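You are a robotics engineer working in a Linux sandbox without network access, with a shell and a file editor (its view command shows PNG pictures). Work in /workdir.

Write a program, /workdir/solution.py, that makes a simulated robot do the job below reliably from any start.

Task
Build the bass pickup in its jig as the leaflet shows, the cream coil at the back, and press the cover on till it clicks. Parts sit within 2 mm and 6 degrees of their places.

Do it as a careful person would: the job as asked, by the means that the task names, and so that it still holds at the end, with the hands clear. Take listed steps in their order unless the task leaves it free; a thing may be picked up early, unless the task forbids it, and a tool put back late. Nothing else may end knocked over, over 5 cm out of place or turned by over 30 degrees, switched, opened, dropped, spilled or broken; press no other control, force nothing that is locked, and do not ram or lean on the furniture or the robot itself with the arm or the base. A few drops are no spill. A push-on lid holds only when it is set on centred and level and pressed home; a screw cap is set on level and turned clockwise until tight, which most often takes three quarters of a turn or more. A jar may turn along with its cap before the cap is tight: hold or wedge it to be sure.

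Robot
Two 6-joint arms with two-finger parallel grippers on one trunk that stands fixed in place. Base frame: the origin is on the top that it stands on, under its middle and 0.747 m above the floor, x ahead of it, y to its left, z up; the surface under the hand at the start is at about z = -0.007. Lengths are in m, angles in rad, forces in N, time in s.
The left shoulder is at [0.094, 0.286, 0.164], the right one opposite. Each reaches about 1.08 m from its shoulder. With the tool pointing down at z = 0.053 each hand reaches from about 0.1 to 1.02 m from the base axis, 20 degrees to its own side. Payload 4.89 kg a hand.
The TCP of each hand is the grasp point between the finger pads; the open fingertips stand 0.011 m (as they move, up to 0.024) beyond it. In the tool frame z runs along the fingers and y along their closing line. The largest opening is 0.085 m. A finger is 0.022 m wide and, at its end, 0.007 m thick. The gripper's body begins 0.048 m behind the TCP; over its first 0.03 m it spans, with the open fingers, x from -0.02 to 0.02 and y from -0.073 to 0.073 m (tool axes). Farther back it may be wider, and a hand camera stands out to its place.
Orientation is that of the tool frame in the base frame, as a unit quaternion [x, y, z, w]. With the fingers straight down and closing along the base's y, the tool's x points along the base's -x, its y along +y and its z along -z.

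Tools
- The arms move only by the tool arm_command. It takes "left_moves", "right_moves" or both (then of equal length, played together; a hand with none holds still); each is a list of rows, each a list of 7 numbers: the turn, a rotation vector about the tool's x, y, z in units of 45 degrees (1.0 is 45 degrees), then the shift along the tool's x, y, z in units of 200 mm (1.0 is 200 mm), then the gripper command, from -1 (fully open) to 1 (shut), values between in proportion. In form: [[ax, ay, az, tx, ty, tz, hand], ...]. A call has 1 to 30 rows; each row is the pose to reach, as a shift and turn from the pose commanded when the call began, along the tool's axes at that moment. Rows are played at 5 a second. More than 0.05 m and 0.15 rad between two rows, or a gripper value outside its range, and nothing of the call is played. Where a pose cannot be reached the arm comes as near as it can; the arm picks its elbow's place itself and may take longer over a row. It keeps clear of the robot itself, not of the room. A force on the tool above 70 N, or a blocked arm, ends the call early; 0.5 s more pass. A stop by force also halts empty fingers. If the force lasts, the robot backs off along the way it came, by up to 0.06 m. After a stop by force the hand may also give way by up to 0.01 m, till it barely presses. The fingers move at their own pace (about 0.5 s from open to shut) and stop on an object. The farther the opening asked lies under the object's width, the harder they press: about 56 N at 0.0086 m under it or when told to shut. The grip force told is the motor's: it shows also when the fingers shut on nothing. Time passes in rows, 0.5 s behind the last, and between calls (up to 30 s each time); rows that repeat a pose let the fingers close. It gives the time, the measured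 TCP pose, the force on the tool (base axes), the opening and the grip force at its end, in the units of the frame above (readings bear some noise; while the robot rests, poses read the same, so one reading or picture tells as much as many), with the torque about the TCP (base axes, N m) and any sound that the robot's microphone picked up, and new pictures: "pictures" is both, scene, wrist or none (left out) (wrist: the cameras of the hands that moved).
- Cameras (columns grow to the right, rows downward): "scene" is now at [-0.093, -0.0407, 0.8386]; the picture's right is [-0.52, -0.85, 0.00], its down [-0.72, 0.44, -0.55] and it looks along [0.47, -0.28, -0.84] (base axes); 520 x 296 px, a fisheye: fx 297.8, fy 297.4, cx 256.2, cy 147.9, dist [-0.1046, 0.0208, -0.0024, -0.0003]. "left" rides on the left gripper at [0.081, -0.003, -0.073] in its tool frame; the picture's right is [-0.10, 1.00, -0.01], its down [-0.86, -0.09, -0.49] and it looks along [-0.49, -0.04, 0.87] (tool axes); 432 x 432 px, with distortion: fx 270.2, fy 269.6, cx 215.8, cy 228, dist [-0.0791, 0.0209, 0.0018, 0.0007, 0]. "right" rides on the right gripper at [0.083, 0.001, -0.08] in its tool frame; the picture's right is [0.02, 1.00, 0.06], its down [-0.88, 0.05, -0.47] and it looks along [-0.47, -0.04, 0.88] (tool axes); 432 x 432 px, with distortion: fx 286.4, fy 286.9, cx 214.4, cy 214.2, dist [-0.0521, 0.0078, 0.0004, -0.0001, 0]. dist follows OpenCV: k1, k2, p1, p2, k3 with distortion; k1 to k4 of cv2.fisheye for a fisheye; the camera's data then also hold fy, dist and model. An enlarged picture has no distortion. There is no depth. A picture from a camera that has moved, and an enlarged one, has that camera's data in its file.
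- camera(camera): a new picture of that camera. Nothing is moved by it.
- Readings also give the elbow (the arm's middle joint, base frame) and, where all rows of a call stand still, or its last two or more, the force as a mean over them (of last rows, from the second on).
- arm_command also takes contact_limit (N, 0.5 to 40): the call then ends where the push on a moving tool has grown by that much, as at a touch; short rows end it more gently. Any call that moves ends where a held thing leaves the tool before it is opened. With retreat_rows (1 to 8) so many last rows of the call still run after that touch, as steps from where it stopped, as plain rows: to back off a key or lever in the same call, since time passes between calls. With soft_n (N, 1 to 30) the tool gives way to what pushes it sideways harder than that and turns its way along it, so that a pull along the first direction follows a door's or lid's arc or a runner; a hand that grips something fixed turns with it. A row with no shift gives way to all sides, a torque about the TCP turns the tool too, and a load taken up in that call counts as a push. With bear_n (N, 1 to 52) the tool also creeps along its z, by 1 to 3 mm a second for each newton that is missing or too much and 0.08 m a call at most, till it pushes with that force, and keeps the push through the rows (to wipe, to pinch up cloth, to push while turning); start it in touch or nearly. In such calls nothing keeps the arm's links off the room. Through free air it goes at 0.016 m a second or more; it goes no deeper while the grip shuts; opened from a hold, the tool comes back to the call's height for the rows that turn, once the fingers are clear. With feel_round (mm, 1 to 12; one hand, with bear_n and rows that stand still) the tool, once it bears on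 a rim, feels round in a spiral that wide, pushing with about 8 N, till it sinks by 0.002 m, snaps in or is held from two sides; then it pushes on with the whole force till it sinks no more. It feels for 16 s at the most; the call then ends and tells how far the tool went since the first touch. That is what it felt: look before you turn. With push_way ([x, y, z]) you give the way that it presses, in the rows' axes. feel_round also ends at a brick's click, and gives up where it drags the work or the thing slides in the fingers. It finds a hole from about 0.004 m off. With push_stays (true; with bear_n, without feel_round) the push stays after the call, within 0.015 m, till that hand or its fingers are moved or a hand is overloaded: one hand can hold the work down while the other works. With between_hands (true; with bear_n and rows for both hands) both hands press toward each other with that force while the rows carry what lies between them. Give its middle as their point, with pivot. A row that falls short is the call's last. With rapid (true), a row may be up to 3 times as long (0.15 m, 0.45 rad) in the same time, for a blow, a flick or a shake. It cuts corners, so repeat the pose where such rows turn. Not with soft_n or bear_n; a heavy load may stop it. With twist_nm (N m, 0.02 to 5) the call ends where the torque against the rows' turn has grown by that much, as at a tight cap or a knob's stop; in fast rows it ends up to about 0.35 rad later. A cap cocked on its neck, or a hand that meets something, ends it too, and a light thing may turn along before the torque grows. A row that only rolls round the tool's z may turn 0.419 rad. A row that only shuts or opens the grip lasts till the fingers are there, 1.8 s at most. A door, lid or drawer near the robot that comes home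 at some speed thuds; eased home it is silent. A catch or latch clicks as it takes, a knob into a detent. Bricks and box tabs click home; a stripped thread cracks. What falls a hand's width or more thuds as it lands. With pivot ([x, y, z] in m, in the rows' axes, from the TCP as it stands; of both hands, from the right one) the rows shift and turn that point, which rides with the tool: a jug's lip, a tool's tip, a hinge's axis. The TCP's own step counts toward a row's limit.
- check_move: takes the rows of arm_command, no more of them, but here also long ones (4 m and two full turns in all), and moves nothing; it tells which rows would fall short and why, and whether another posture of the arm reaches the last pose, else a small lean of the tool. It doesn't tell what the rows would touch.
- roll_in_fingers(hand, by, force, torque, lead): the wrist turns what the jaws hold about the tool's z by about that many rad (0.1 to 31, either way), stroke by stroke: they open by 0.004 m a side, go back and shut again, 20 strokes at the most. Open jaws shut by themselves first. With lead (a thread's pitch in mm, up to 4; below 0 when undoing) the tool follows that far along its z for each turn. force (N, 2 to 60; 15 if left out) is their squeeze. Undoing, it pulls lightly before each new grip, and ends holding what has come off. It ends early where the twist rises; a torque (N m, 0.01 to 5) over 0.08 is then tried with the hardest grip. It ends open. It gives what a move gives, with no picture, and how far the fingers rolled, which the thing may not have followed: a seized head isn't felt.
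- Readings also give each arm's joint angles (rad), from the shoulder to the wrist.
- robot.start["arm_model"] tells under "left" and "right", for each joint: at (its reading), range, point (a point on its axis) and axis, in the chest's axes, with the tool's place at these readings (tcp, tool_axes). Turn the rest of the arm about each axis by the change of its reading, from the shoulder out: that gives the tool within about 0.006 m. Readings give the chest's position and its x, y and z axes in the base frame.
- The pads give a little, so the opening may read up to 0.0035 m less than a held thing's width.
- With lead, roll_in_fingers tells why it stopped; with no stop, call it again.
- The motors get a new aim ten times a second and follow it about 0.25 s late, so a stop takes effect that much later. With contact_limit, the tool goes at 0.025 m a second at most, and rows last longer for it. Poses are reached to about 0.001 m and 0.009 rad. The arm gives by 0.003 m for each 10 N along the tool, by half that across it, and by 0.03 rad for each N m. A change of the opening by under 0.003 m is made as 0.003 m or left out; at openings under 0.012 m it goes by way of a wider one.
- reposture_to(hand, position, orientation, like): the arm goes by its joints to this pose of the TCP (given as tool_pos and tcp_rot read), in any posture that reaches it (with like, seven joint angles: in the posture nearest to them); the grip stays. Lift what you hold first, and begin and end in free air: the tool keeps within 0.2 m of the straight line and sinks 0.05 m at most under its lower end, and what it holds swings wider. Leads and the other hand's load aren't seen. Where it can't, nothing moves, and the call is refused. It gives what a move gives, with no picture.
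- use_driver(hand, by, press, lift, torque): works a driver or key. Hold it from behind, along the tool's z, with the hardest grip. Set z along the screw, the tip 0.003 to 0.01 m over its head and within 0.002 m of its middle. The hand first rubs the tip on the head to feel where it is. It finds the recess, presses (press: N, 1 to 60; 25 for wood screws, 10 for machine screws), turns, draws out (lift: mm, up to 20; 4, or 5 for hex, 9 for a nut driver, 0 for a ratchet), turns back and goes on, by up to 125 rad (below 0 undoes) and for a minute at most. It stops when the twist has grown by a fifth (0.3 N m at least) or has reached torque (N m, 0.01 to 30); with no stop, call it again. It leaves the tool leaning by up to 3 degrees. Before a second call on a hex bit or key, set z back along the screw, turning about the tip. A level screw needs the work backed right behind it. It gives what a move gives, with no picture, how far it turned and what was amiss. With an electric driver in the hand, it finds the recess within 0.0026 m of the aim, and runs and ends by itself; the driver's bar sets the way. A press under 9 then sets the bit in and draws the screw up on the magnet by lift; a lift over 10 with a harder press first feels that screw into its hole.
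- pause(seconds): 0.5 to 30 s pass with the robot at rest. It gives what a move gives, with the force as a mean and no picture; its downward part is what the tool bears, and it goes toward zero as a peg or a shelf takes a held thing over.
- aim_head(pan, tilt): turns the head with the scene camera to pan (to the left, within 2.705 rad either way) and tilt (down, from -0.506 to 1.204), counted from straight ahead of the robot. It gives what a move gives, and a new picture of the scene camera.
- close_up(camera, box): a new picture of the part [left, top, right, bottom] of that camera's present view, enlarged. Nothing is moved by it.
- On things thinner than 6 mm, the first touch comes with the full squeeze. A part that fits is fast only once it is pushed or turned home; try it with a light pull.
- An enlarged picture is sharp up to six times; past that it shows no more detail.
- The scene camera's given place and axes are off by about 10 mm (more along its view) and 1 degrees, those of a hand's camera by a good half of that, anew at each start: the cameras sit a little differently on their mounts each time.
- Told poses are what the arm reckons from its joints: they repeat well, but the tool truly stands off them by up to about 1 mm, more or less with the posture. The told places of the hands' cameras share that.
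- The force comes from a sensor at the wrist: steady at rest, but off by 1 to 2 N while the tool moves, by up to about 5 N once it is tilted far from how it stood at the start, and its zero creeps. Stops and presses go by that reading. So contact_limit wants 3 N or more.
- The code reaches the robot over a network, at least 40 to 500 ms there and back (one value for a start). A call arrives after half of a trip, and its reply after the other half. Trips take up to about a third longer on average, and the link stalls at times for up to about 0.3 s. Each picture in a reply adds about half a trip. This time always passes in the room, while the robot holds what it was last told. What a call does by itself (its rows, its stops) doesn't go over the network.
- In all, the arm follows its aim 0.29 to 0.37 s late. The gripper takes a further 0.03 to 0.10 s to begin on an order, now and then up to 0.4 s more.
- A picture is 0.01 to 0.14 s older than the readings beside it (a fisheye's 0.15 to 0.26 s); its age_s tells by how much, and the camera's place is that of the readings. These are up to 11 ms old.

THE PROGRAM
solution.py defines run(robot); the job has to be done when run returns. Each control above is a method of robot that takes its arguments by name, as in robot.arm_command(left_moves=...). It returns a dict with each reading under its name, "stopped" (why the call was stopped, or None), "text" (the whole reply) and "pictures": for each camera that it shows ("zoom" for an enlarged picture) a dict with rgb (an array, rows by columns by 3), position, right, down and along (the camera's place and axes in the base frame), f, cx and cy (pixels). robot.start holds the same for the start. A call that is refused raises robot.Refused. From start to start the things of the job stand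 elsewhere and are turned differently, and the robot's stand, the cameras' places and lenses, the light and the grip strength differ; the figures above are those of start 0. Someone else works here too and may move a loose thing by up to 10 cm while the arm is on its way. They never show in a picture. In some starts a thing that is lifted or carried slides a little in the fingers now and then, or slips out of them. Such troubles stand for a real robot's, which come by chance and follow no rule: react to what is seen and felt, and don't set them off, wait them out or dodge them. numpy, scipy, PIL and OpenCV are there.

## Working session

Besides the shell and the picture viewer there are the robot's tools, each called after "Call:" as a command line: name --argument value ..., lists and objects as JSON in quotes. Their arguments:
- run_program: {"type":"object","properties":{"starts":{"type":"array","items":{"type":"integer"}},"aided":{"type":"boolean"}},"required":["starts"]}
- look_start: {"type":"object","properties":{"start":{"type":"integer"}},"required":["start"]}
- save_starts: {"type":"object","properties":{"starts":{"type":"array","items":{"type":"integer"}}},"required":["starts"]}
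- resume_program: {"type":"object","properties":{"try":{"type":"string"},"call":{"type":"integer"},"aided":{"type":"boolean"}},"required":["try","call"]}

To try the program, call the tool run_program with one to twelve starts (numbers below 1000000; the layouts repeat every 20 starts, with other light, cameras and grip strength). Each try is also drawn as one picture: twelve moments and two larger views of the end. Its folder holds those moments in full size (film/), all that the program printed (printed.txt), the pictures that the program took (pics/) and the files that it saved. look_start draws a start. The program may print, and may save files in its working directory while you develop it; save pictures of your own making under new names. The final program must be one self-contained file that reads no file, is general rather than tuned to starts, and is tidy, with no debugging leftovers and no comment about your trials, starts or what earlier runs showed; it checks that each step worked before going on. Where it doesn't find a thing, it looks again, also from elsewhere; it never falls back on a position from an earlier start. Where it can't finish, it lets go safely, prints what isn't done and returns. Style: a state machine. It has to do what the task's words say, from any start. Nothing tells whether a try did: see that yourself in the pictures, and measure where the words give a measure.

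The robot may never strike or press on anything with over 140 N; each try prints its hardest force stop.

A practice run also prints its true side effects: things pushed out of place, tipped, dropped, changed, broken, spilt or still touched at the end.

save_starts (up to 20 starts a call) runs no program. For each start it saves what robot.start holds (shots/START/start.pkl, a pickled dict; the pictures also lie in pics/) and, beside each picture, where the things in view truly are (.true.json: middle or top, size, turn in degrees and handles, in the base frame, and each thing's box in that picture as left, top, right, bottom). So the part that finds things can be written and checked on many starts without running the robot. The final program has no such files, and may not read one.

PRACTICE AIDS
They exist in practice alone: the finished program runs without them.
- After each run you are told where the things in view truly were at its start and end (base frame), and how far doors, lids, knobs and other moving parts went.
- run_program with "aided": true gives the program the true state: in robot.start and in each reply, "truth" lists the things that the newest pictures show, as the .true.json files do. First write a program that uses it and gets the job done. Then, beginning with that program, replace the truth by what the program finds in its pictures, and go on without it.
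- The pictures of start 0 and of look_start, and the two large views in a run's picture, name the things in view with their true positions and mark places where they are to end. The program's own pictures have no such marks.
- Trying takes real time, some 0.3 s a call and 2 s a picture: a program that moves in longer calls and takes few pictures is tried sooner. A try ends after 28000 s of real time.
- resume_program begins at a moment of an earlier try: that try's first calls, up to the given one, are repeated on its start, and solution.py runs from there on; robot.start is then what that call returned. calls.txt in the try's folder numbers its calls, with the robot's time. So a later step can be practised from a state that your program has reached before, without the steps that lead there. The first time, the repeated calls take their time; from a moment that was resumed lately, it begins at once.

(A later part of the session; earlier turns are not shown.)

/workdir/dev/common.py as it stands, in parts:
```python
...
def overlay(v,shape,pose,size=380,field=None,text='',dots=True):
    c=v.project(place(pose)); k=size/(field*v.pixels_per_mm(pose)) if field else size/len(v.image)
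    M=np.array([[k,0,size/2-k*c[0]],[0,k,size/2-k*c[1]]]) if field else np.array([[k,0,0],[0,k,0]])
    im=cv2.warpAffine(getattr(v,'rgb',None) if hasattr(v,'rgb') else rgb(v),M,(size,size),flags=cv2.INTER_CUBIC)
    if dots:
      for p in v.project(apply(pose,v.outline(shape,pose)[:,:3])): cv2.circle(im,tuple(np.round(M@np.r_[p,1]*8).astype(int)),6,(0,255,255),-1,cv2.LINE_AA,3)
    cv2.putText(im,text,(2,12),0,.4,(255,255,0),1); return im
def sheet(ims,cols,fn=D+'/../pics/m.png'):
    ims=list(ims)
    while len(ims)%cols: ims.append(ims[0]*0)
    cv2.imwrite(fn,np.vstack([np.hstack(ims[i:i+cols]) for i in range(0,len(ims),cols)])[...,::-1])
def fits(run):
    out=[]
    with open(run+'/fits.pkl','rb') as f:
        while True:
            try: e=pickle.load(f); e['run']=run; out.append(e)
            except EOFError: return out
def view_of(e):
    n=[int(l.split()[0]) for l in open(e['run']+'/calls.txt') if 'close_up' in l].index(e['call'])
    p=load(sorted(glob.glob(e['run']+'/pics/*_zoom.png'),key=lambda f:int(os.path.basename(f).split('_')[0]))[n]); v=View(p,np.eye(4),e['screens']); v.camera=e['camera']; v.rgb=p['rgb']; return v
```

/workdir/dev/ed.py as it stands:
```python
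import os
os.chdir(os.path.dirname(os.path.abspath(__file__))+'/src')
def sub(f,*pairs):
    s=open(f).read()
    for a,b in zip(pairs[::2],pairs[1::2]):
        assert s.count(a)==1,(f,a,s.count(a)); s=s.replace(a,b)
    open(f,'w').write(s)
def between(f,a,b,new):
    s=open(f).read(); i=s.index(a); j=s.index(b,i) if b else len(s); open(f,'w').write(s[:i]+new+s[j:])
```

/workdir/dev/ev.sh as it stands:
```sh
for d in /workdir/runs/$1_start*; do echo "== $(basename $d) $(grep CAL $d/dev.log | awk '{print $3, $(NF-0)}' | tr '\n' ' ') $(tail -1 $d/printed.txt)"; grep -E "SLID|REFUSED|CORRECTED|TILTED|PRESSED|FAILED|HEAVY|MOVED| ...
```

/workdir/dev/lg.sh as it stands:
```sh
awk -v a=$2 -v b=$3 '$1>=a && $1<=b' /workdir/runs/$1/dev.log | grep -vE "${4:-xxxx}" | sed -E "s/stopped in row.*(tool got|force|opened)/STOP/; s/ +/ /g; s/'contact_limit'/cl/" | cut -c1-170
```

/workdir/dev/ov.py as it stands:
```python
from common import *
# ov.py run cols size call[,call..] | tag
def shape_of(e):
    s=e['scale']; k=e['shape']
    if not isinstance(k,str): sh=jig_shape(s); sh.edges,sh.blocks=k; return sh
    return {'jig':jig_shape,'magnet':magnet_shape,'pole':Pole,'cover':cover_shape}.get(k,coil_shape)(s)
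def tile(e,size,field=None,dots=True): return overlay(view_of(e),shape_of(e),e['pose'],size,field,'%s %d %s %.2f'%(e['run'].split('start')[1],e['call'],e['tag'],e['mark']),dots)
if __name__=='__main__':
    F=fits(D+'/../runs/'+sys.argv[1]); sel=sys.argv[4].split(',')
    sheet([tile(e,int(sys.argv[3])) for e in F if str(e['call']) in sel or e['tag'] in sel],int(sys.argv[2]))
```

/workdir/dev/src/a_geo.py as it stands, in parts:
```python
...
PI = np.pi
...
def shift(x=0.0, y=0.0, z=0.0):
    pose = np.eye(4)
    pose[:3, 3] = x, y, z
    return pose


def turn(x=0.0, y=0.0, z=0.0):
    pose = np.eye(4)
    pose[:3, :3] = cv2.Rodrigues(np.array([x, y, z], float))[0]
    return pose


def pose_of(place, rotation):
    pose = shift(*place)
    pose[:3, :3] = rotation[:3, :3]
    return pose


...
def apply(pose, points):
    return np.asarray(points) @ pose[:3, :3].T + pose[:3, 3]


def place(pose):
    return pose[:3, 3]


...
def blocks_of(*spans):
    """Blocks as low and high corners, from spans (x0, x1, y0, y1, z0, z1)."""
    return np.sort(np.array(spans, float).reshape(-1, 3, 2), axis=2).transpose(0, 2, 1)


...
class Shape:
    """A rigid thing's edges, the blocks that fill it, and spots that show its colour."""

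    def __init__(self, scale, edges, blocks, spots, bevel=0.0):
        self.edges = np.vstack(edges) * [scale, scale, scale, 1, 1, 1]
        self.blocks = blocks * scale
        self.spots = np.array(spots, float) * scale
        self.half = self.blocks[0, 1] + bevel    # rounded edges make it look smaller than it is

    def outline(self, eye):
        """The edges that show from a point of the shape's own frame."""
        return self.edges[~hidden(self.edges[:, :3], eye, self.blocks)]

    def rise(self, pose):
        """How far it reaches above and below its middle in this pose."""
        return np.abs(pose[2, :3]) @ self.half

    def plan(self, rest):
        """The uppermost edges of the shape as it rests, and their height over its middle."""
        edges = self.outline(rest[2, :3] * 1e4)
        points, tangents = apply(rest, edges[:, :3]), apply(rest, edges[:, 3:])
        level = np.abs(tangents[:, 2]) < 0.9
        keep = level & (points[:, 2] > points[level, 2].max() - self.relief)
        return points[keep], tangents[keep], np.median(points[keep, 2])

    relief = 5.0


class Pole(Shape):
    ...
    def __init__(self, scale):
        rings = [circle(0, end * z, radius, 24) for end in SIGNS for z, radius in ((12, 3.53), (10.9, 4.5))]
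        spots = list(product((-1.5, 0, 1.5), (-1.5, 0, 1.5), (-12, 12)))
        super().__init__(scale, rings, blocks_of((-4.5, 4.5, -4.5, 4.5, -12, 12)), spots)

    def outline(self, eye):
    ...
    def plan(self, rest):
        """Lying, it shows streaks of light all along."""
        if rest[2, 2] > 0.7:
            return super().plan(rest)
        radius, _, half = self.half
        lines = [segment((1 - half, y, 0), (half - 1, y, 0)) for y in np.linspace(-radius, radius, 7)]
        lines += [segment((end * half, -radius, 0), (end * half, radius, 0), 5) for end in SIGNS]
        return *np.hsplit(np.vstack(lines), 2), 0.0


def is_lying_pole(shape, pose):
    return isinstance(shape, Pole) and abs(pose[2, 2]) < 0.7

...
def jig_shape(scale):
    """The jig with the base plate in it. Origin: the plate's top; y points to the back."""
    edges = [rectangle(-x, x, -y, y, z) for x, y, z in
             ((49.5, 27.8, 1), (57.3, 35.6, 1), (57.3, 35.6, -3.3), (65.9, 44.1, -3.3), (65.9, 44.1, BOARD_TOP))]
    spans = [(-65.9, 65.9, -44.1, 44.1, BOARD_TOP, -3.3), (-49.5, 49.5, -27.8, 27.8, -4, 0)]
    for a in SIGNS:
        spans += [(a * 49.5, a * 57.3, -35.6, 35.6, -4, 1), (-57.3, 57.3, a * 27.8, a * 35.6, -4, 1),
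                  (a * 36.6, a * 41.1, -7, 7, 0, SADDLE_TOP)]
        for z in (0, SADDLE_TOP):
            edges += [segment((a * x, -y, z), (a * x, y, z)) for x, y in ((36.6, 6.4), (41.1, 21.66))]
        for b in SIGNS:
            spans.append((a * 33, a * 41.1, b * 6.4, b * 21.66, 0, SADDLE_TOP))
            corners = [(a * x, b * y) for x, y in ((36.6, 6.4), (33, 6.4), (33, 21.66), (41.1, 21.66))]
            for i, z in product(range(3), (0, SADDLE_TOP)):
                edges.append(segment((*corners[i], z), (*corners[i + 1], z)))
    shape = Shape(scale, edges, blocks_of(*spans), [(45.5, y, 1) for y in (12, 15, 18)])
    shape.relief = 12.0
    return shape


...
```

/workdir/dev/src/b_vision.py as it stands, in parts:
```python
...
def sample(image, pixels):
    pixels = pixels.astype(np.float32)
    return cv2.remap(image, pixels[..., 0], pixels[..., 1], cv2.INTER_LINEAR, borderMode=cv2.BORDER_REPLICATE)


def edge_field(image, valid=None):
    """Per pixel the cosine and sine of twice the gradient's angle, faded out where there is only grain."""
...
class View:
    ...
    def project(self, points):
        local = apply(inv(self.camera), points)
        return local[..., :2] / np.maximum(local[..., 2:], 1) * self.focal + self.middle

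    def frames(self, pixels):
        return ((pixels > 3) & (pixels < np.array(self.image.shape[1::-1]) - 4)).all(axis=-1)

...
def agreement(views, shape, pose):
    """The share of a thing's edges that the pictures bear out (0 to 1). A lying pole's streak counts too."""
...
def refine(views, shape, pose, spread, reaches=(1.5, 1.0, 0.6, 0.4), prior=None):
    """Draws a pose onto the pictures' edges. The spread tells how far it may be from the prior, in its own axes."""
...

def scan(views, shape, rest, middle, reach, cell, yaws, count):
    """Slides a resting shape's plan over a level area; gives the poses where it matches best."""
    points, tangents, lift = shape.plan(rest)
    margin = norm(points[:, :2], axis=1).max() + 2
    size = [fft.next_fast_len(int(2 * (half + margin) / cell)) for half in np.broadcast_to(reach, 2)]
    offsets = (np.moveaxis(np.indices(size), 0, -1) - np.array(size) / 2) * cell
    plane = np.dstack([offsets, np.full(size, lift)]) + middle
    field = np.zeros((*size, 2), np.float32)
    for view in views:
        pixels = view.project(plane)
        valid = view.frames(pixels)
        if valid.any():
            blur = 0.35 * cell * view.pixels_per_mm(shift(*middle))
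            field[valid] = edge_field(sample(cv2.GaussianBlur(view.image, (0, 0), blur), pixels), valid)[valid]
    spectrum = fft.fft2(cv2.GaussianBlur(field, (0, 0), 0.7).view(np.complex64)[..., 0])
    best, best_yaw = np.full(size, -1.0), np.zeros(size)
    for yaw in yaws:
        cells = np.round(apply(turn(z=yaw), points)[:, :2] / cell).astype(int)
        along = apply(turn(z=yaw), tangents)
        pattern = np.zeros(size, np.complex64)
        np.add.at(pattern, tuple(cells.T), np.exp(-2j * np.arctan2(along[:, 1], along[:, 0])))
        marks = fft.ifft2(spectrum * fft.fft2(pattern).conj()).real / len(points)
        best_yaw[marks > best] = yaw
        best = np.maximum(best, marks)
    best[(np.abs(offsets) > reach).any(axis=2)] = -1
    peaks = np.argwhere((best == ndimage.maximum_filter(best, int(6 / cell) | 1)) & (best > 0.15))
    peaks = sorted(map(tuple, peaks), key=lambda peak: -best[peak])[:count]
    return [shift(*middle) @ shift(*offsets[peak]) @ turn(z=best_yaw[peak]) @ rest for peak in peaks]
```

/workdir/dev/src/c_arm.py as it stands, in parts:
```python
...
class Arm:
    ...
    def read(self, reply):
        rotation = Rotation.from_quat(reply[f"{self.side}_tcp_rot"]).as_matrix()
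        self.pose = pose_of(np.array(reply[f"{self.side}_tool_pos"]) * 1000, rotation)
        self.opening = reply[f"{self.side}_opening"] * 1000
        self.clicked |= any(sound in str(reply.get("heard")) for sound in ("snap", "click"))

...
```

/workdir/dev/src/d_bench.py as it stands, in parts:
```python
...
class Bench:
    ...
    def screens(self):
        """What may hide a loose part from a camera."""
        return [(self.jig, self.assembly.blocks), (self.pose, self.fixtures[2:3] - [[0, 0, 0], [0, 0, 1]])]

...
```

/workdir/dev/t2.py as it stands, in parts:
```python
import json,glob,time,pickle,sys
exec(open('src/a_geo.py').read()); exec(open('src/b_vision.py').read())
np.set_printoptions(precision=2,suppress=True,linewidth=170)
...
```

Call:
run_program --starts '[1,43,46]'

```text
start 1: the program ran to its end; ended at 727 s after 557 calls; force stops 0; side effects: none; picture: runs/017_start1/film.png
truly, at the start (base frame, m): bar magnet middle [0.159, 0.186, 0.016], turned 93.0 degrees; cream coil middle [0.21, 0.139, 0.012], turned -117.0 degrees; black coil middle [0.274, 0.204, 0.012], turned -84.0 degrees; pole piece middle [0.392, -0.104, 0.018], turned -121.0 degrees; pole piece middle [0.357, -0.043, 0.018], turned -78.0 degrees; pole piece middle [0.357, -0.072, 0.018], turned -167.0 degrees; pole piece middle [0.324, -0.033, 0.018], turned -81.0 degrees; pickup cover middle [0.328, 0.056, 0.018], turned -165.0 degrees; pickup leaflet middle [0.549, 0.075, 0.127], turned -83.0 degrees; blue band t-shirt middle [0.628, 0.448, 0.036], its own corners (two of the hem, then the upper outer ends) [[0.608, 0.558, -0.004], [0.652, 0.433, -0.005], [0.496, 0.528, -0.004], [0.683, 0.525, -0.005]], the middle of its top edge [0.609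, 0.32, -0.003], 13% lying open; pickup kit board middle [0.278, 0.022, 0.008], turned -84.0 degrees; pickup base plate middle [0.235, 0.017, 0.025], turned -84.0 degrees
truly, at the end (base frame, m): black coil middle [0.223, 0.016, 0.034], turned -84.0 degrees; pickup cover middle [0.247, 0.018, 0.043], turned -89.0 degrees
Not done: cover

start 43: the program ran to its end; ended at 545 s after 472 calls; force stops 0; side effects: none; picture: runs/017_start43/film.png
truly, at the start (base frame, m): bar magnet middle [0.226, 0.191, 0.017], turned -103.0 degrees; cream coil middle [0.231, 0.129, 0.013], turned -145.0 degrees; black coil middle [0.336, 0.174, 0.013], turned -97.0 degrees; pole piece middle [0.347, -0.153, 0.019], turned -179.0 degrees; pole piece middle [0.435, -0.036, 0.019], turned 127.0 degrees; pole piece middle [0.459, 0.073, 0.019], turned -23.0 degrees; pole piece middle [0.355, -0.07, 0.019], turned 84.0 degrees; pickup cover middle [0.361, 0.013, 0.018], turned -159.0 degrees; pickup leaflet middle [0.584, -0.018, 0.128], turned -96.0 degrees; blue band t-shirt middle [0.734, 0.338, 0.037], its own corners (two of the hem, then the upper outer ends) [[0.738, 0.451, -0.003], [0.754, 0.319, -0.003], [0.623, 0.445, -0.003], [0.805, 0.403, -0.004]], the middle of its top edge [0.688, 0.217, -0.002], 13% lying open; pickup kit board middle [0.3, -0.002, 0.009], turned -97.0 degrees; pickup base plate middle [0.258, 0.003, 0.026], turned -97.0 degrees
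truly, at the end (base frame, m): cream coil middle [0.27, 0.001, 0.034], turned -97.0 degrees; black coil middle [0.248, 0.004, 0.034], turned -97.0 degrees; pole piece middle [0.247, -0.005, 0.032], turned 131.0 degrees; pole piece middle [0.269, -0.008, 0.032], turned -176.0 degrees; pole piece middle [0.249, 0.013, 0.032], turned 73.0 degrees; pole piece middle [0.271, 0.01, 0.032], turned 153.0 degrees; pole piece middle [0.273, 0.028, 0.032], turned 112.0 degrees; pole piece middle [0.244, -0.022, 0.032], turned 75.0 degrees; pole piece middle [0.251, 0.03, 0.032], turned 49.0 degrees; pole piece middle [0.267, -0.026, 0.032], turned 142.0 degrees; pickup cover middle [0.259, 0.003, 0.032], turned 83.0 degrees; pickup base plate middle [0.259, 0.003, 0.026], turned -97.0 degrees; pickup kit board middle [0.301, -0.002, 0.009], turned -97.0 degrees; pickup leaflet middle [0.584, -0.018, 0.128], turned -96.0 degrees
The pickup is built and its cover has clicked home.

start 46: the program ran to its end; ended at 616 s after 356 calls; force stops 0; side effects: none; picture: runs/017_start46/film.png
truly, at the start (base frame, m): bar magnet middle [0.225, 0.252, 0.02], turned -84.0 degrees; cream coil middle [0.289, 0.259, 0.016], turned -84.0 degrees; black coil middle [0.364, 0.198, 0.016], turned 71.0 degrees; pole piece middle [0.438, -0.075, 0.022], turned -41.0 degrees; pole piece middle [0.471, -0.05, 0.022], turned 64.0 degrees; pole piece middle [0.515, 0.085, 0.022], turned 63.0 degrees; pole piece middle [0.377, -0.069, 0.022], turned 80.0 degrees; pickup cover middle [0.437, 0.095, 0.022], turned 38.0 degrees; pickup leaflet middle [0.634, 0.107, 0.13], turned -84.0 degrees; pickup kit board middle [0.357, 0.078, 0.011], turned -84.0 degrees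; pickup base plate middle [0.313, 0.073, 0.029], turned -84.0 degrees
truly, at the end (base frame, m): cream coil middle [0.325, 0.075, 0.038], turned -84.0 degrees; black coil middle [0.302, 0.072, 0.038], turned 96.0 degrees; pole piece middle [0.328, 0.047, 0.036], turned 21.0 degrees; pole piece middle [0.323, 0.103, 0.036], turned 129.0 degrees; pole piece middle [0.3, 0.101, 0.036], turned -106.0 degrees; pole piece middle [0.324, 0.084, 0.036], turned -66.0 degrees; pole piece middle [0.303, 0.063, 0.036], turned -3.0 degrees; pole piece middle [0.305, 0.044, 0.036], turned 129.0 degrees; pole piece middle [0.326, 0.066, 0.036], turned -84.0 degrees; pole piece middle [0.301, 0.082, 0.036], turned 150.0 degrees; pickup cover middle [0.314, 0.074, 0.036], turned 96.0 degrees; pickup base plate middle [0.314, 0.074, 0.029], turned -84.0 degrees; pickup kit board middle [0.357, 0.078, 0.011], turned -84.0 degrees; pickup leaflet middle [0.634, 0.107, 0.13], turned -84.0 degrees
The pickup is built and its cover has clicked home.
```

```bash
cd /workdir && sh dev/ev.sh 017 34 | cut -c1-1300; sh dev/lg.sh 017_start1 340 460 'seen|tilt|tri|review|cmd|STATE (insert|choose|accept|verify|grasp|locate)' | cut -c1-140 | head -60
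```

```text
== 017_start1 right 0.23  Not done: cover
71 PRESSED -0.61 False|100 PRESSED 0.2 False|231 GRASP FAILED|245 set_down pole 1 black coil|264 stand_up pole 1 black coil|274 SLID|391 dropped cover|400 PRESSED 21.52 False|401 take_back cover|405 pass_over cover|405 survey cover|422 pass_over cover|422 survey cover|432 survey cover|439 sweep cover|555 give_up cover|
== 017_start43 right 0.2 left 0.3  The pickup is built and its cover has clicked home.
72 PRESSED -0.52 False|395 pass_over pole 4 black coil|395 survey pole 4 black coil|397 survey pole 4 black coil|468 PRESSED -0.38 True|
== 017_start46 right 0.28  The pickup is built and its cover has clicked home.
71 PRESSED -0.85 False|100 PRESSED -0.22 False|353 PRESSED -0.7 True|
341 hold still [-0.35 0.08 -0.01 -1.32 0.2 0. ] 0.71 free [-0.39 0.02 -0.03 -5.67 5.44 0.01] 0.74
342 jig [-0.12 0.06 -0. -0.04 -0.01 1.09] 0.52
346 inserted [0.04 0.11 5.22] 
351 jig [-0.14 -0.01 -0. -0.05 -0. 0.06] 0.53
352 VERIFY pole 3 of the black coil [ 0.01 0.11 -0.21 -0.96 0.02 0. ] 0.77 True
353 plan right cost 0.01 gap 5 yaw 45.0 lean 0.0 refused 0
356 first [ 0.07 -0.06 0.28] True 0.95
357 plan right cost 0.01 gap 5 yaw 45.0 lean -0.0 refused 0
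359 second [250.21 -65.13 18.31] moved [0. 0. 0.] foot 0.0 uv [82.5 6.33] 0.95
363 STATE carry pole 4 of the black coil
365 hold still [-0. 0.14 0.01 -0.05 2.08 0. ] 0.78 free [-0.26 0.15 0.28 0.51 5.55 -0. ] 0.79
366 jig [-0.16 -0.2 -0. -0.02 0. 0.69] 0.51
370 inserted [0.39 0.24 5.04] 
375 jig [-0.15 -0.21 0. -0.03 0.01 0.74] 0.54
376 VERIFY pole 4 of the black coil [ 0.02 0.03 -0.56 -0.23 0.17 0. ] 0.78 True
380 plan right cost 0.11 gap 5 yaw 14.63 lean 0.0 refused 0
383 first [-0.06 -0.15 0.07] True 0.82
384 plan right cost 0.11 gap 5 yaw 14.78 lean 0.0 refused 0
386 second [328.9 55.38 18.17] moved [0. 0. 0.] foot -0.1 uv [-28.38 95.29] 0.8
390 STATE carry cover
391 STATE dropped cover
396 jig [-0.17 -0.06 0. -0. -0.01 0.36] 0.49
397 VERIFY cover [ -0.14 0.64 -2.11 -0.62 44.94 -10.99] 0.22 True
397 STATE press cover
400 felt 21.52
400 PRESSED 21.52 False
401 STATE take_back cover
402 plan right cost 0.15 gap 5 yaw 95.61 lean -0.0 refused 0
405 first [-3.89 0.24 14.3 ] True 0.35
405 STATE pass_over cover
405 STATE survey cover
419 plan right cost 0.13 gap 5 yaw 91.24 lean -0.0 refused 0
422 first [ 4.1 -16.23 0.97] True 0.3
422 STATE pass_over cover
422 STATE survey cover
432 STATE survey cover
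439 STATE sweep cover
444 swept [225.97 17.49 6.16] [254.36 6.3 49.8 ] 0.23
447 swept [180. 0. 6.16] [180. 0. 6.16] 0.0
450 swept [300. 0. 6.16] [300. 0. 6.16] 0.0
453 swept [180. 120. 6.16] [180. 120. 6.16] 0.0
456 swept [300. 120. 6.16] [300. 120. 6.16] 0.0
459 swept [ 180. -120. 6.16] [ 180. -120. 6.16] 0.0
```

```bash
cd /workdir/dev && sh lg.sh 017_start1 222 290 'seen|STATE (insert|choose|accept|verify|grasp|locate)' | sed -E 's/err \[[^]]*\]//; s/ t [0-9.]+$//' | cut -c1-125; sh lg.sh 017_start1 389 393 | cut -c1-150; python ov.py 017_start1 5 310 225,228,237,240,256,259,274,397,405,444
```

```text
222 plan right cost 6.76 gap 2.5 yaw 122.2 lean -0.0 refused 0
224 cmd r 5 [ 91.4 -117.3 94.3]  F [0.4, 1.0, 1.5] open 54.4 0.1
225 first [ 1.31 -0.23 -0.01] False 0.7
226 plan right cost 8.45 gap 2.5 yaw 121.38 lean -0.0 refused 0
227 cmd r 6 [ 117.4 -154.7 51.6]  F [0.9, 0.8, 0.8] open 28.4 0.1
228 tri 0.57 0.76 0.76
228 tilt [-0.59 -0. -0.28 -0.16 -4.54 -0.03] 0.76 
228 second [ 121.41 -159.29 -1.13] moved [0. 0. 0.] foot -11.85 uv [ 162.67 -129.35] 0.83
229 cmd r 3 [ 117.4 -154.7 51.6]  F [0.8, 0.4, 1.0] open 14.5 0.0
230 cmd r 8 [ 117.7 -153.4 24.4]  F [-0.4, -0.2, 2.0] open 13.9 0.0 {cl: 5} STOP
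231 cmd r 3 [ 118.4 -152.8 26.9]  F [0.1, 0.6, 9.4] open 0.0 13.3
231 GRASP FAILED
232 cmd r 3 [ 118.4 -152.7 27.1]  F [-0.4, 0.6, 0.9] open 15.6 0.0
233 cmd r 3 [ 117.9 -153.5 44. ]  F [0.5, 0.7, 0.7] open 16.0 0.2
234 cmd r 3 [ 117.6 -153.9 77.4]  F [0.6, 0.7, 0.6] open 16.0 0.1
235 plan right cost 11.62 gap 5 yaw 31.41 lean -0.0 refused 0
237 cmd r 12 [ 153.9 -139.2 94.9]  F [0.0, 0.6, 0.3] open 69.2 0.0
238 first [-0.51 -0.43 0.01] False 0.8
239 plan right cost 9.51 gap 5 yaw 31.46 lean -0.0 refused 0
240 cmd r 6 [ 115.2 -163.5 51.5]  F [0.6, 0.5, 0.8] open 48.5 0.1
241 tri 0.21 0.8 0.8
241 tilt [-0.22 0.12 0.03 -3.74 -6.94 0.21] 0.8 
241 second [ 121.7 -159.01 -1.13] moved [0. 0. 0.] foot -11.84 uv [ 162.42 -129.03] 0.82
242 cmd r 3 [ 115.2 -163.6 51.5]  F [0.3, 0.9, 1.0] open 34.3 0.0
243 cmd r 8 [ 115. -162.8 20.4]  F [0.8, 1.1, 0.8] open 34.3 0.0 {cl: 5}
244 cmd r 3 [ 114.9 -162.8 20.4]  F [0.6, 0.7, 0.7] open 24.5 22.6
245 cmd r 4 [ 115.9 -162.3 66.2]  F [0.8, 1.0, 1.0] open 24.5 22.1
245 STATE set_down pole 1 of the black coil
246 cmd r 3 [ 115.7 -162.5 102.3]  F [0.1, 1.2, -0.2] open 24.5 22.3
247 stage [164.84 -79.99 6.16] 65.59 0
248 cmd r 5 [161.7 -86.7 102. ]  F [0.2, 0.8, 0.1] open 24.5 23.0
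249 cmd r 13 [161.7 -87.2 37.4]  F [0.3, 1.2, 0.9] open 24.5 22.0 {cl: 8}
250 cmd r 6 [161.9 -86.9 32.1]  F [0.9, 0.7, 1.6] open 24.5 22.7 {cl: 3} STOP
250 STATE release pole 1 of the black coil
251 cmd r 3 [161.8 -86.9 32. ]  F [0.6, 0.6, 1.1] open 31.6 0.0
252 cmd r 3 [161.6 -86.7 51.7]  F [0.0, 0.7, 0.2] open 31.6 0.2
253 cmd r 2 [161.6 -87.1 76.8]  F [0.2, 0.6, 0.6] open 31.6 0.0
254 plan right cost 2.23 gap 5 yaw -24.27 lean -0.0 refused 0
256 cmd r 12 [206.2 -98.2 106.5]  F [-0.4, 1.4, 0.3] open 54.4 0.1
257 first [-0.63 -2.13 0.1 ] False 0.72
258 plan right cost 2.13 gap 5 yaw -24.74 lean -0.0 refused 0
259 cmd r 6 [164.7 -81.5 63.3]  F [0.1, 0.7, 0.9] open 33.7 0.2
260 tri 0.25 0.74 0.74
260 tilt [-0.36 0. 0.15 0.15 6.2 0. ] 0.74 
260 second [164.47 -80.23 10.72] moved [0. 0. 0.] foot -0.0 uv [ 89.09 -79.41] 0.81
261 cmd r 3 [164.7 -81.6 63.3]  F [0.2, 0.6, 0.9] open 19.6 0.0
262 cmd r 8 [164.7 -80.4 31.8]  F [0.6, 1.1, 1.1] open 19.6 0.0 {cl: 5}
263 cmd r 3 [164.8 -80.4 31.9]  F [0.5, 1.5, 0.8] open 8.8 22.8
264 cmd r 4 [164.5 -80.4 78.6]  F [0.2, 0.8, 0.0] open 8.8 22.4
264 STATE stand_up pole 1 of the black coil
265 stage [161.91 -50.14 6.16] 125.59 0
266 cmd r 19 [161.4 -50. 78.7]  F [0.1, 0.5, 0.4] open 8.8 23.1
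267 cmd r 9 [161.5 -49.7 36.7]  F [0.4, 0.6, 1.1] open 8.8 22.5 {cl: 8}
268 cmd r 6 [161.6 -49.3 32.1]  F [0.3, 0.5, 1.6] open 8.8 22.9 {cl: 3} STOP
269 cmd r 3 [161.6 -49.3 32. ]  F [0.4, 0.5, 1.1] open 13.9 0.0
270 cmd r 8 [150.5 -34.3 32.2]  F [-1.4, -1.3, 0.7] open 13.9 0.1
271 cmd r 1 [150.5 -34.4 30.1]  F [-1.4, -0.6, 1.2] open 13.9 0.0
272 cmd r 3 [150.5 -34.4 30.1]  F [-1.8, -0.6, 0.9] open 8.8 23.3
273 cmd r 15 [173.4 -66.4 52. ]  F [-0.3, 2.9, 0.1] open 8.8 23.0
274 hold still [ 0.89 -0.19 0.09 -0.3 0.18 0. ] 0.46 free [-0.15 -0.24 0.63 -0.78 5.46 -0. ] 0.74
274 SLID
275 cmd r 1 [173.4 -66.2 52. ]  F [-0.3, 2.6, 0.5] open 8.8 22.6
276 cmd r 2 [172.2 -66.1 42.2]  F [0.0, 2.2, 0.7] open 8.8 22.8 {cl: 8}
277 cmd r 6 [172.8 -66.1 36.6]  F [0.6, 2.8, 1.0] open 8.8 22.8 {cl: 3} STOP
277 STATE release pole 1 of the black coil
278 cmd r 3 [172.8 -66.1 36.6]  F [-0.1, 2.3, 0.6] open 16.0 0.0
279 cmd r 3 [180.1 -75. 52.5]  F [0.1, 2.5, -0.2] open 16.0 0.1
280 cmd r 2 [179.3 -75.3 77.8]  F [0.9, 2.3, -0.5] open 16.0 0.0
281 plan right cost 0.01 gap 5 yaw 50.77 lean -0.0 refused 0
283 cmd r 14 [190.3 -15.7 120.7]  F [0.8, 1.2, 0.5] open 54.1 0.1
284 first [ 0.06 0.38 -0.9 ] True 0.85
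285 plan right cost 0.02 gap 5 yaw 60.0 lean -0.0 refused 0
286 cmd r 6 [161.9 -50.1 75.2]  F [0.5, 0.4, 0.8] open 32.8 0.0
287 tri 0.28 0.66 0.65
287 tilt [-0.08 -0.15 0.32 1.6 -2.01 -0.07] 0.66 
287 second [161.71 -50.17 18.32] moved [0. 0. 0.] foot -0.0 uv [ 59.28 -79.22] 0.97
288 cmd r 3 [161.9 -50. 75.6]  F [0.3, -0.1, 0.8] open 18.9 0.1
289 cmd r 8 [161.9 -50.2 45.8]  F [-0.4, 0.4, 1.4] open 18.9 0.0 {cl: 5}
290 cmd r 3 [161.9 -50.2 45.7]  F [-0.1, 0.7, 1.7] open 8.8 22.8
389 cmd r 3 [329. 55.4 40.1] err [-0.1 -0.08 0.01 3.65 -2.51 -3.54] F [0.1, 0.8, 0.4] open 51.2 22.2 t 508.2
390 cmd r 4 [328.7 55.4 86.6] err [ 0.19 -0. -0.5 3.65 -2.51 -3.54] F [0.4, 0.6, 0.1] open 51.2 22.3 t 509.8
390 STATE carry cover
391 cmd r 11 [234.9 17.7 87.7] err [-0.08 0.54 0.41 -1.34 1.02 -0.71] F [-0.2, 0.4, 1.1] open 44.9 0.1 stopped in row 11 (right hand): the held thing 
391 STATE dropped cover
392 cmd r 3 [234.9 17.8 87.7] err [-0.22 0.03 0.24 -2.7 2.27 -3.46] F [-0.3, 0.6, 1.0] open 58.0 0.0 t 514.3
393 cmd r 3 [234.9 17.8 107.7] err [-0.27 0.03 0.24 -2.7 2.27 -3.46] F [0.2, 0.2, 1.3] open 58.0 0.1 t 515.7
393 STATE verify cover
```

View /workdir/pics/m.png

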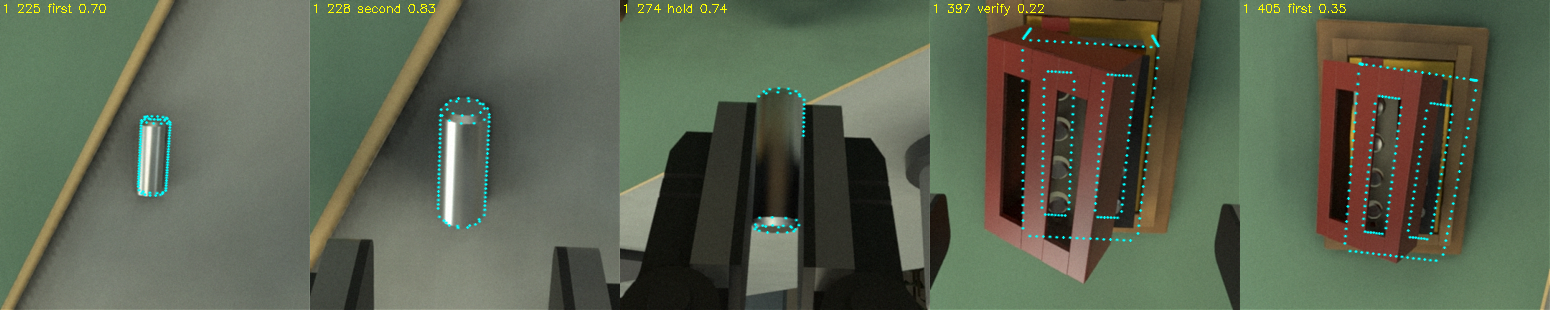

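```bash
cd /workdir/dev && python - <<'EOF'
from ed import *
s=open('b_vision.py').read()
i=s.index('    spectrum = fft.fft2(cv2.GaussianBlur(field'); j=s.index('        best_yaw[marks > best] = yaw')
s=s[:i]+'''    spectrum = field_spectrum(field)
    best, best_yaw = np.full(size, -1.0), np.zeros(size)
    for yaw in yaws:
        marks = correlate(spectrum, points / cell, tangents, yaw)
'''+s[j:]
s=s.replace('def scan(','''def field_spectrum(field):
    return fft.fft2(cv2.GaussianBlur(field, (0, 0), 0.7).view(np.complex64)[..., 0])


def correlate(spectrum, points, tangents, yaw):
    """How well edges, given along rows and columns and turned by the yaw, match a field at each of its cells."""
    cells = np.round(apply(turn(z=yaw), points)[:, :2]).astype(int) % spectrum.shape
    pattern = np.zeros(spectrum.shape, np.complex64)
    np.add.at(pattern, tuple(cells.T), np.exp(-2j * (np.arctan2(tangents[:, 1], tangents[:, 0]) + yaw)))
    return fft.ifft2(spectrum * fft.fft2(pattern).conj()).real / len(points)


def scan(''')
s+='''

def rummage(view, shape, middle, reach, count):
    """Slides a shape's outline over a view in every attitude; gives the poses where it matches best."""
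    eye, cell = place(view.camera), 0.6 + shape.half.max() / 40
    distance = norm(eye - middle)
    sight = pose_of(eye, Rotation.align_vectors(eye - middle, (0, 0, 1))[0].as_matrix())
    size = fft.next_fast_len(int(2 * (reach + shape.half.max()) / cell))
    offsets = (np.moveaxis(np.indices((size, size)), 0, -1) - size / 2) * cell
    pixels = view.project(apply(sight, np.dstack([offsets, np.full((size, size), -distance)])))
    image = cv2.GaussianBlur(view.image, (0, 0), 0.35 * cell * view.focal / distance)
    spectrum = field_spectrum(edge_field(sample(image, pixels), view.frames(pixels)) * view.frames(pixels)[..., None])
    within, found = norm(offsets, axis=2) < reach, []
    for depth, attitude in product(distance * np.array([0.94, 1, 1.06]), shape.attitudes()):
        pose = shift(z=-depth) @ attitude
        edges = shape.outline(place(inv(pose)))
        near, far = (apply(pose, edges[:, :3] + step * edges[:, 3:]) for step in (0, 0.1))
        points, ahead = (-distance / cell * ends / ends[:, 2:] for ends in (near, far))
        for yaw in np.arange(0, PI, 1.8 * cell / shape.half.max()):
            marks = correlate(spectrum, points, ahead - points, yaw) * within
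            x, y = np.arctan(offsets.reshape(-1, 2)[marks.argmax()] / distance)
            found.append((marks.max(), sight @ turn(y, -x) @ turn(z=yaw) @ pose))
    return [pose for _, pose in sorted(found, key=lambda match: -match[0])[:count]]
'''
open('b_vision.py','w').write(s)
sub('a_geo.py','''    relief = 5.0

''','''    def attitudes(self):
        """The tilts that it may have after a fall."""
        return [turn(y=pitch) @ turn(x=roll) for pitch in np.linspace(-0.6, 0.6, 7) for roll in np.linspace(-1.7, 1.7, 21)]

''','''    def __init__(self, scale, edges, blocks, spots, bevel=0.0):
''','''    def __init__(self, scale, edges, blocks, spots, bevel=0.0, relief=5.0):
''','''smaller than it is
''','''smaller than it is
        self.relief = relief                     # how deep its plan reaches below its top
''','''    shape = Shape(scale, edges, blocks_of(*spans), [(45.5, y, 1) for y in (12, 15, 18)])
    shape.relief = 12.0
    return shape
''','''    return Shape(scale, edges, blocks_of(*spans), [(45.5, y, 1) for y in (12, 15, 18)], relief=12.0)
''','''        return *np.hsplit(np.vstack(lines), 2), 0.0
''','''        return *np.hsplit(np.vstack(lines), 2), 0.0

    def attitudes(self):
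        return [turn(y=pitch) for pitch in np.arange(-1.5, 1.6, 0.2)]
''')
EOF
cat > u1.py <<'EOF'
from ov import *
run='../runs/017_start1'; F=fits(run); ims=[]
E=[e for e in F if e['call'] in (397,405,422)]
for e in E:
    v=view_of(e); v.screens=v.screens[:1]; sh=shape_of(e); t0=time.time()
    G=rummage(v,sh,np.array([226,37,30.]),70,300); t1=time.time()
    P=[refine([v],sh,g,(5,5,5,.15,.15,.15),(3,2,1.5,1,.6,.4)) for g in G]; M=[agreement([v],sh,p) for p in P]; i=int(np.argmax(M))
    print(t1-t0,time.time()-t1,i,np.round(M[:12],2),M[i],place(P[i]),P[i][:3,2]); ims+=[overlay(v,sh,G[0],300),overlay(v,sh,P[i],300)]
sheet(ims,6)
EOF
python u1.py
```

```text
5.723130464553833 3.0702669620513916 90 [0.39 0.37 0.37 0.4  0.32 0.42 0.37 0.48 0.38 0.41 0.18 0.43] 0.8175192261923829 [248.2   18.09  44.21] [0.46 0.01 0.89]
5.6069793701171875 2.4979660511016846 288 [0.61 0.71 0.66 0.3  0.44 0.56 0.42 0.36 0.6  0.25 0.3  0.71] 0.8166865838012574 [247.35  18.11  43.74] [0.46 0.01 0.89]
5.479053735733032 2.410735607147217 9 [0.41 0.34 0.69 0.39 0.55 0.57 0.81 0.81 0.71 0.85 0.5  0.67] 0.8543408595983272 [218.54  16.44  12.06] [-0.99 -0.1   0.07]
```

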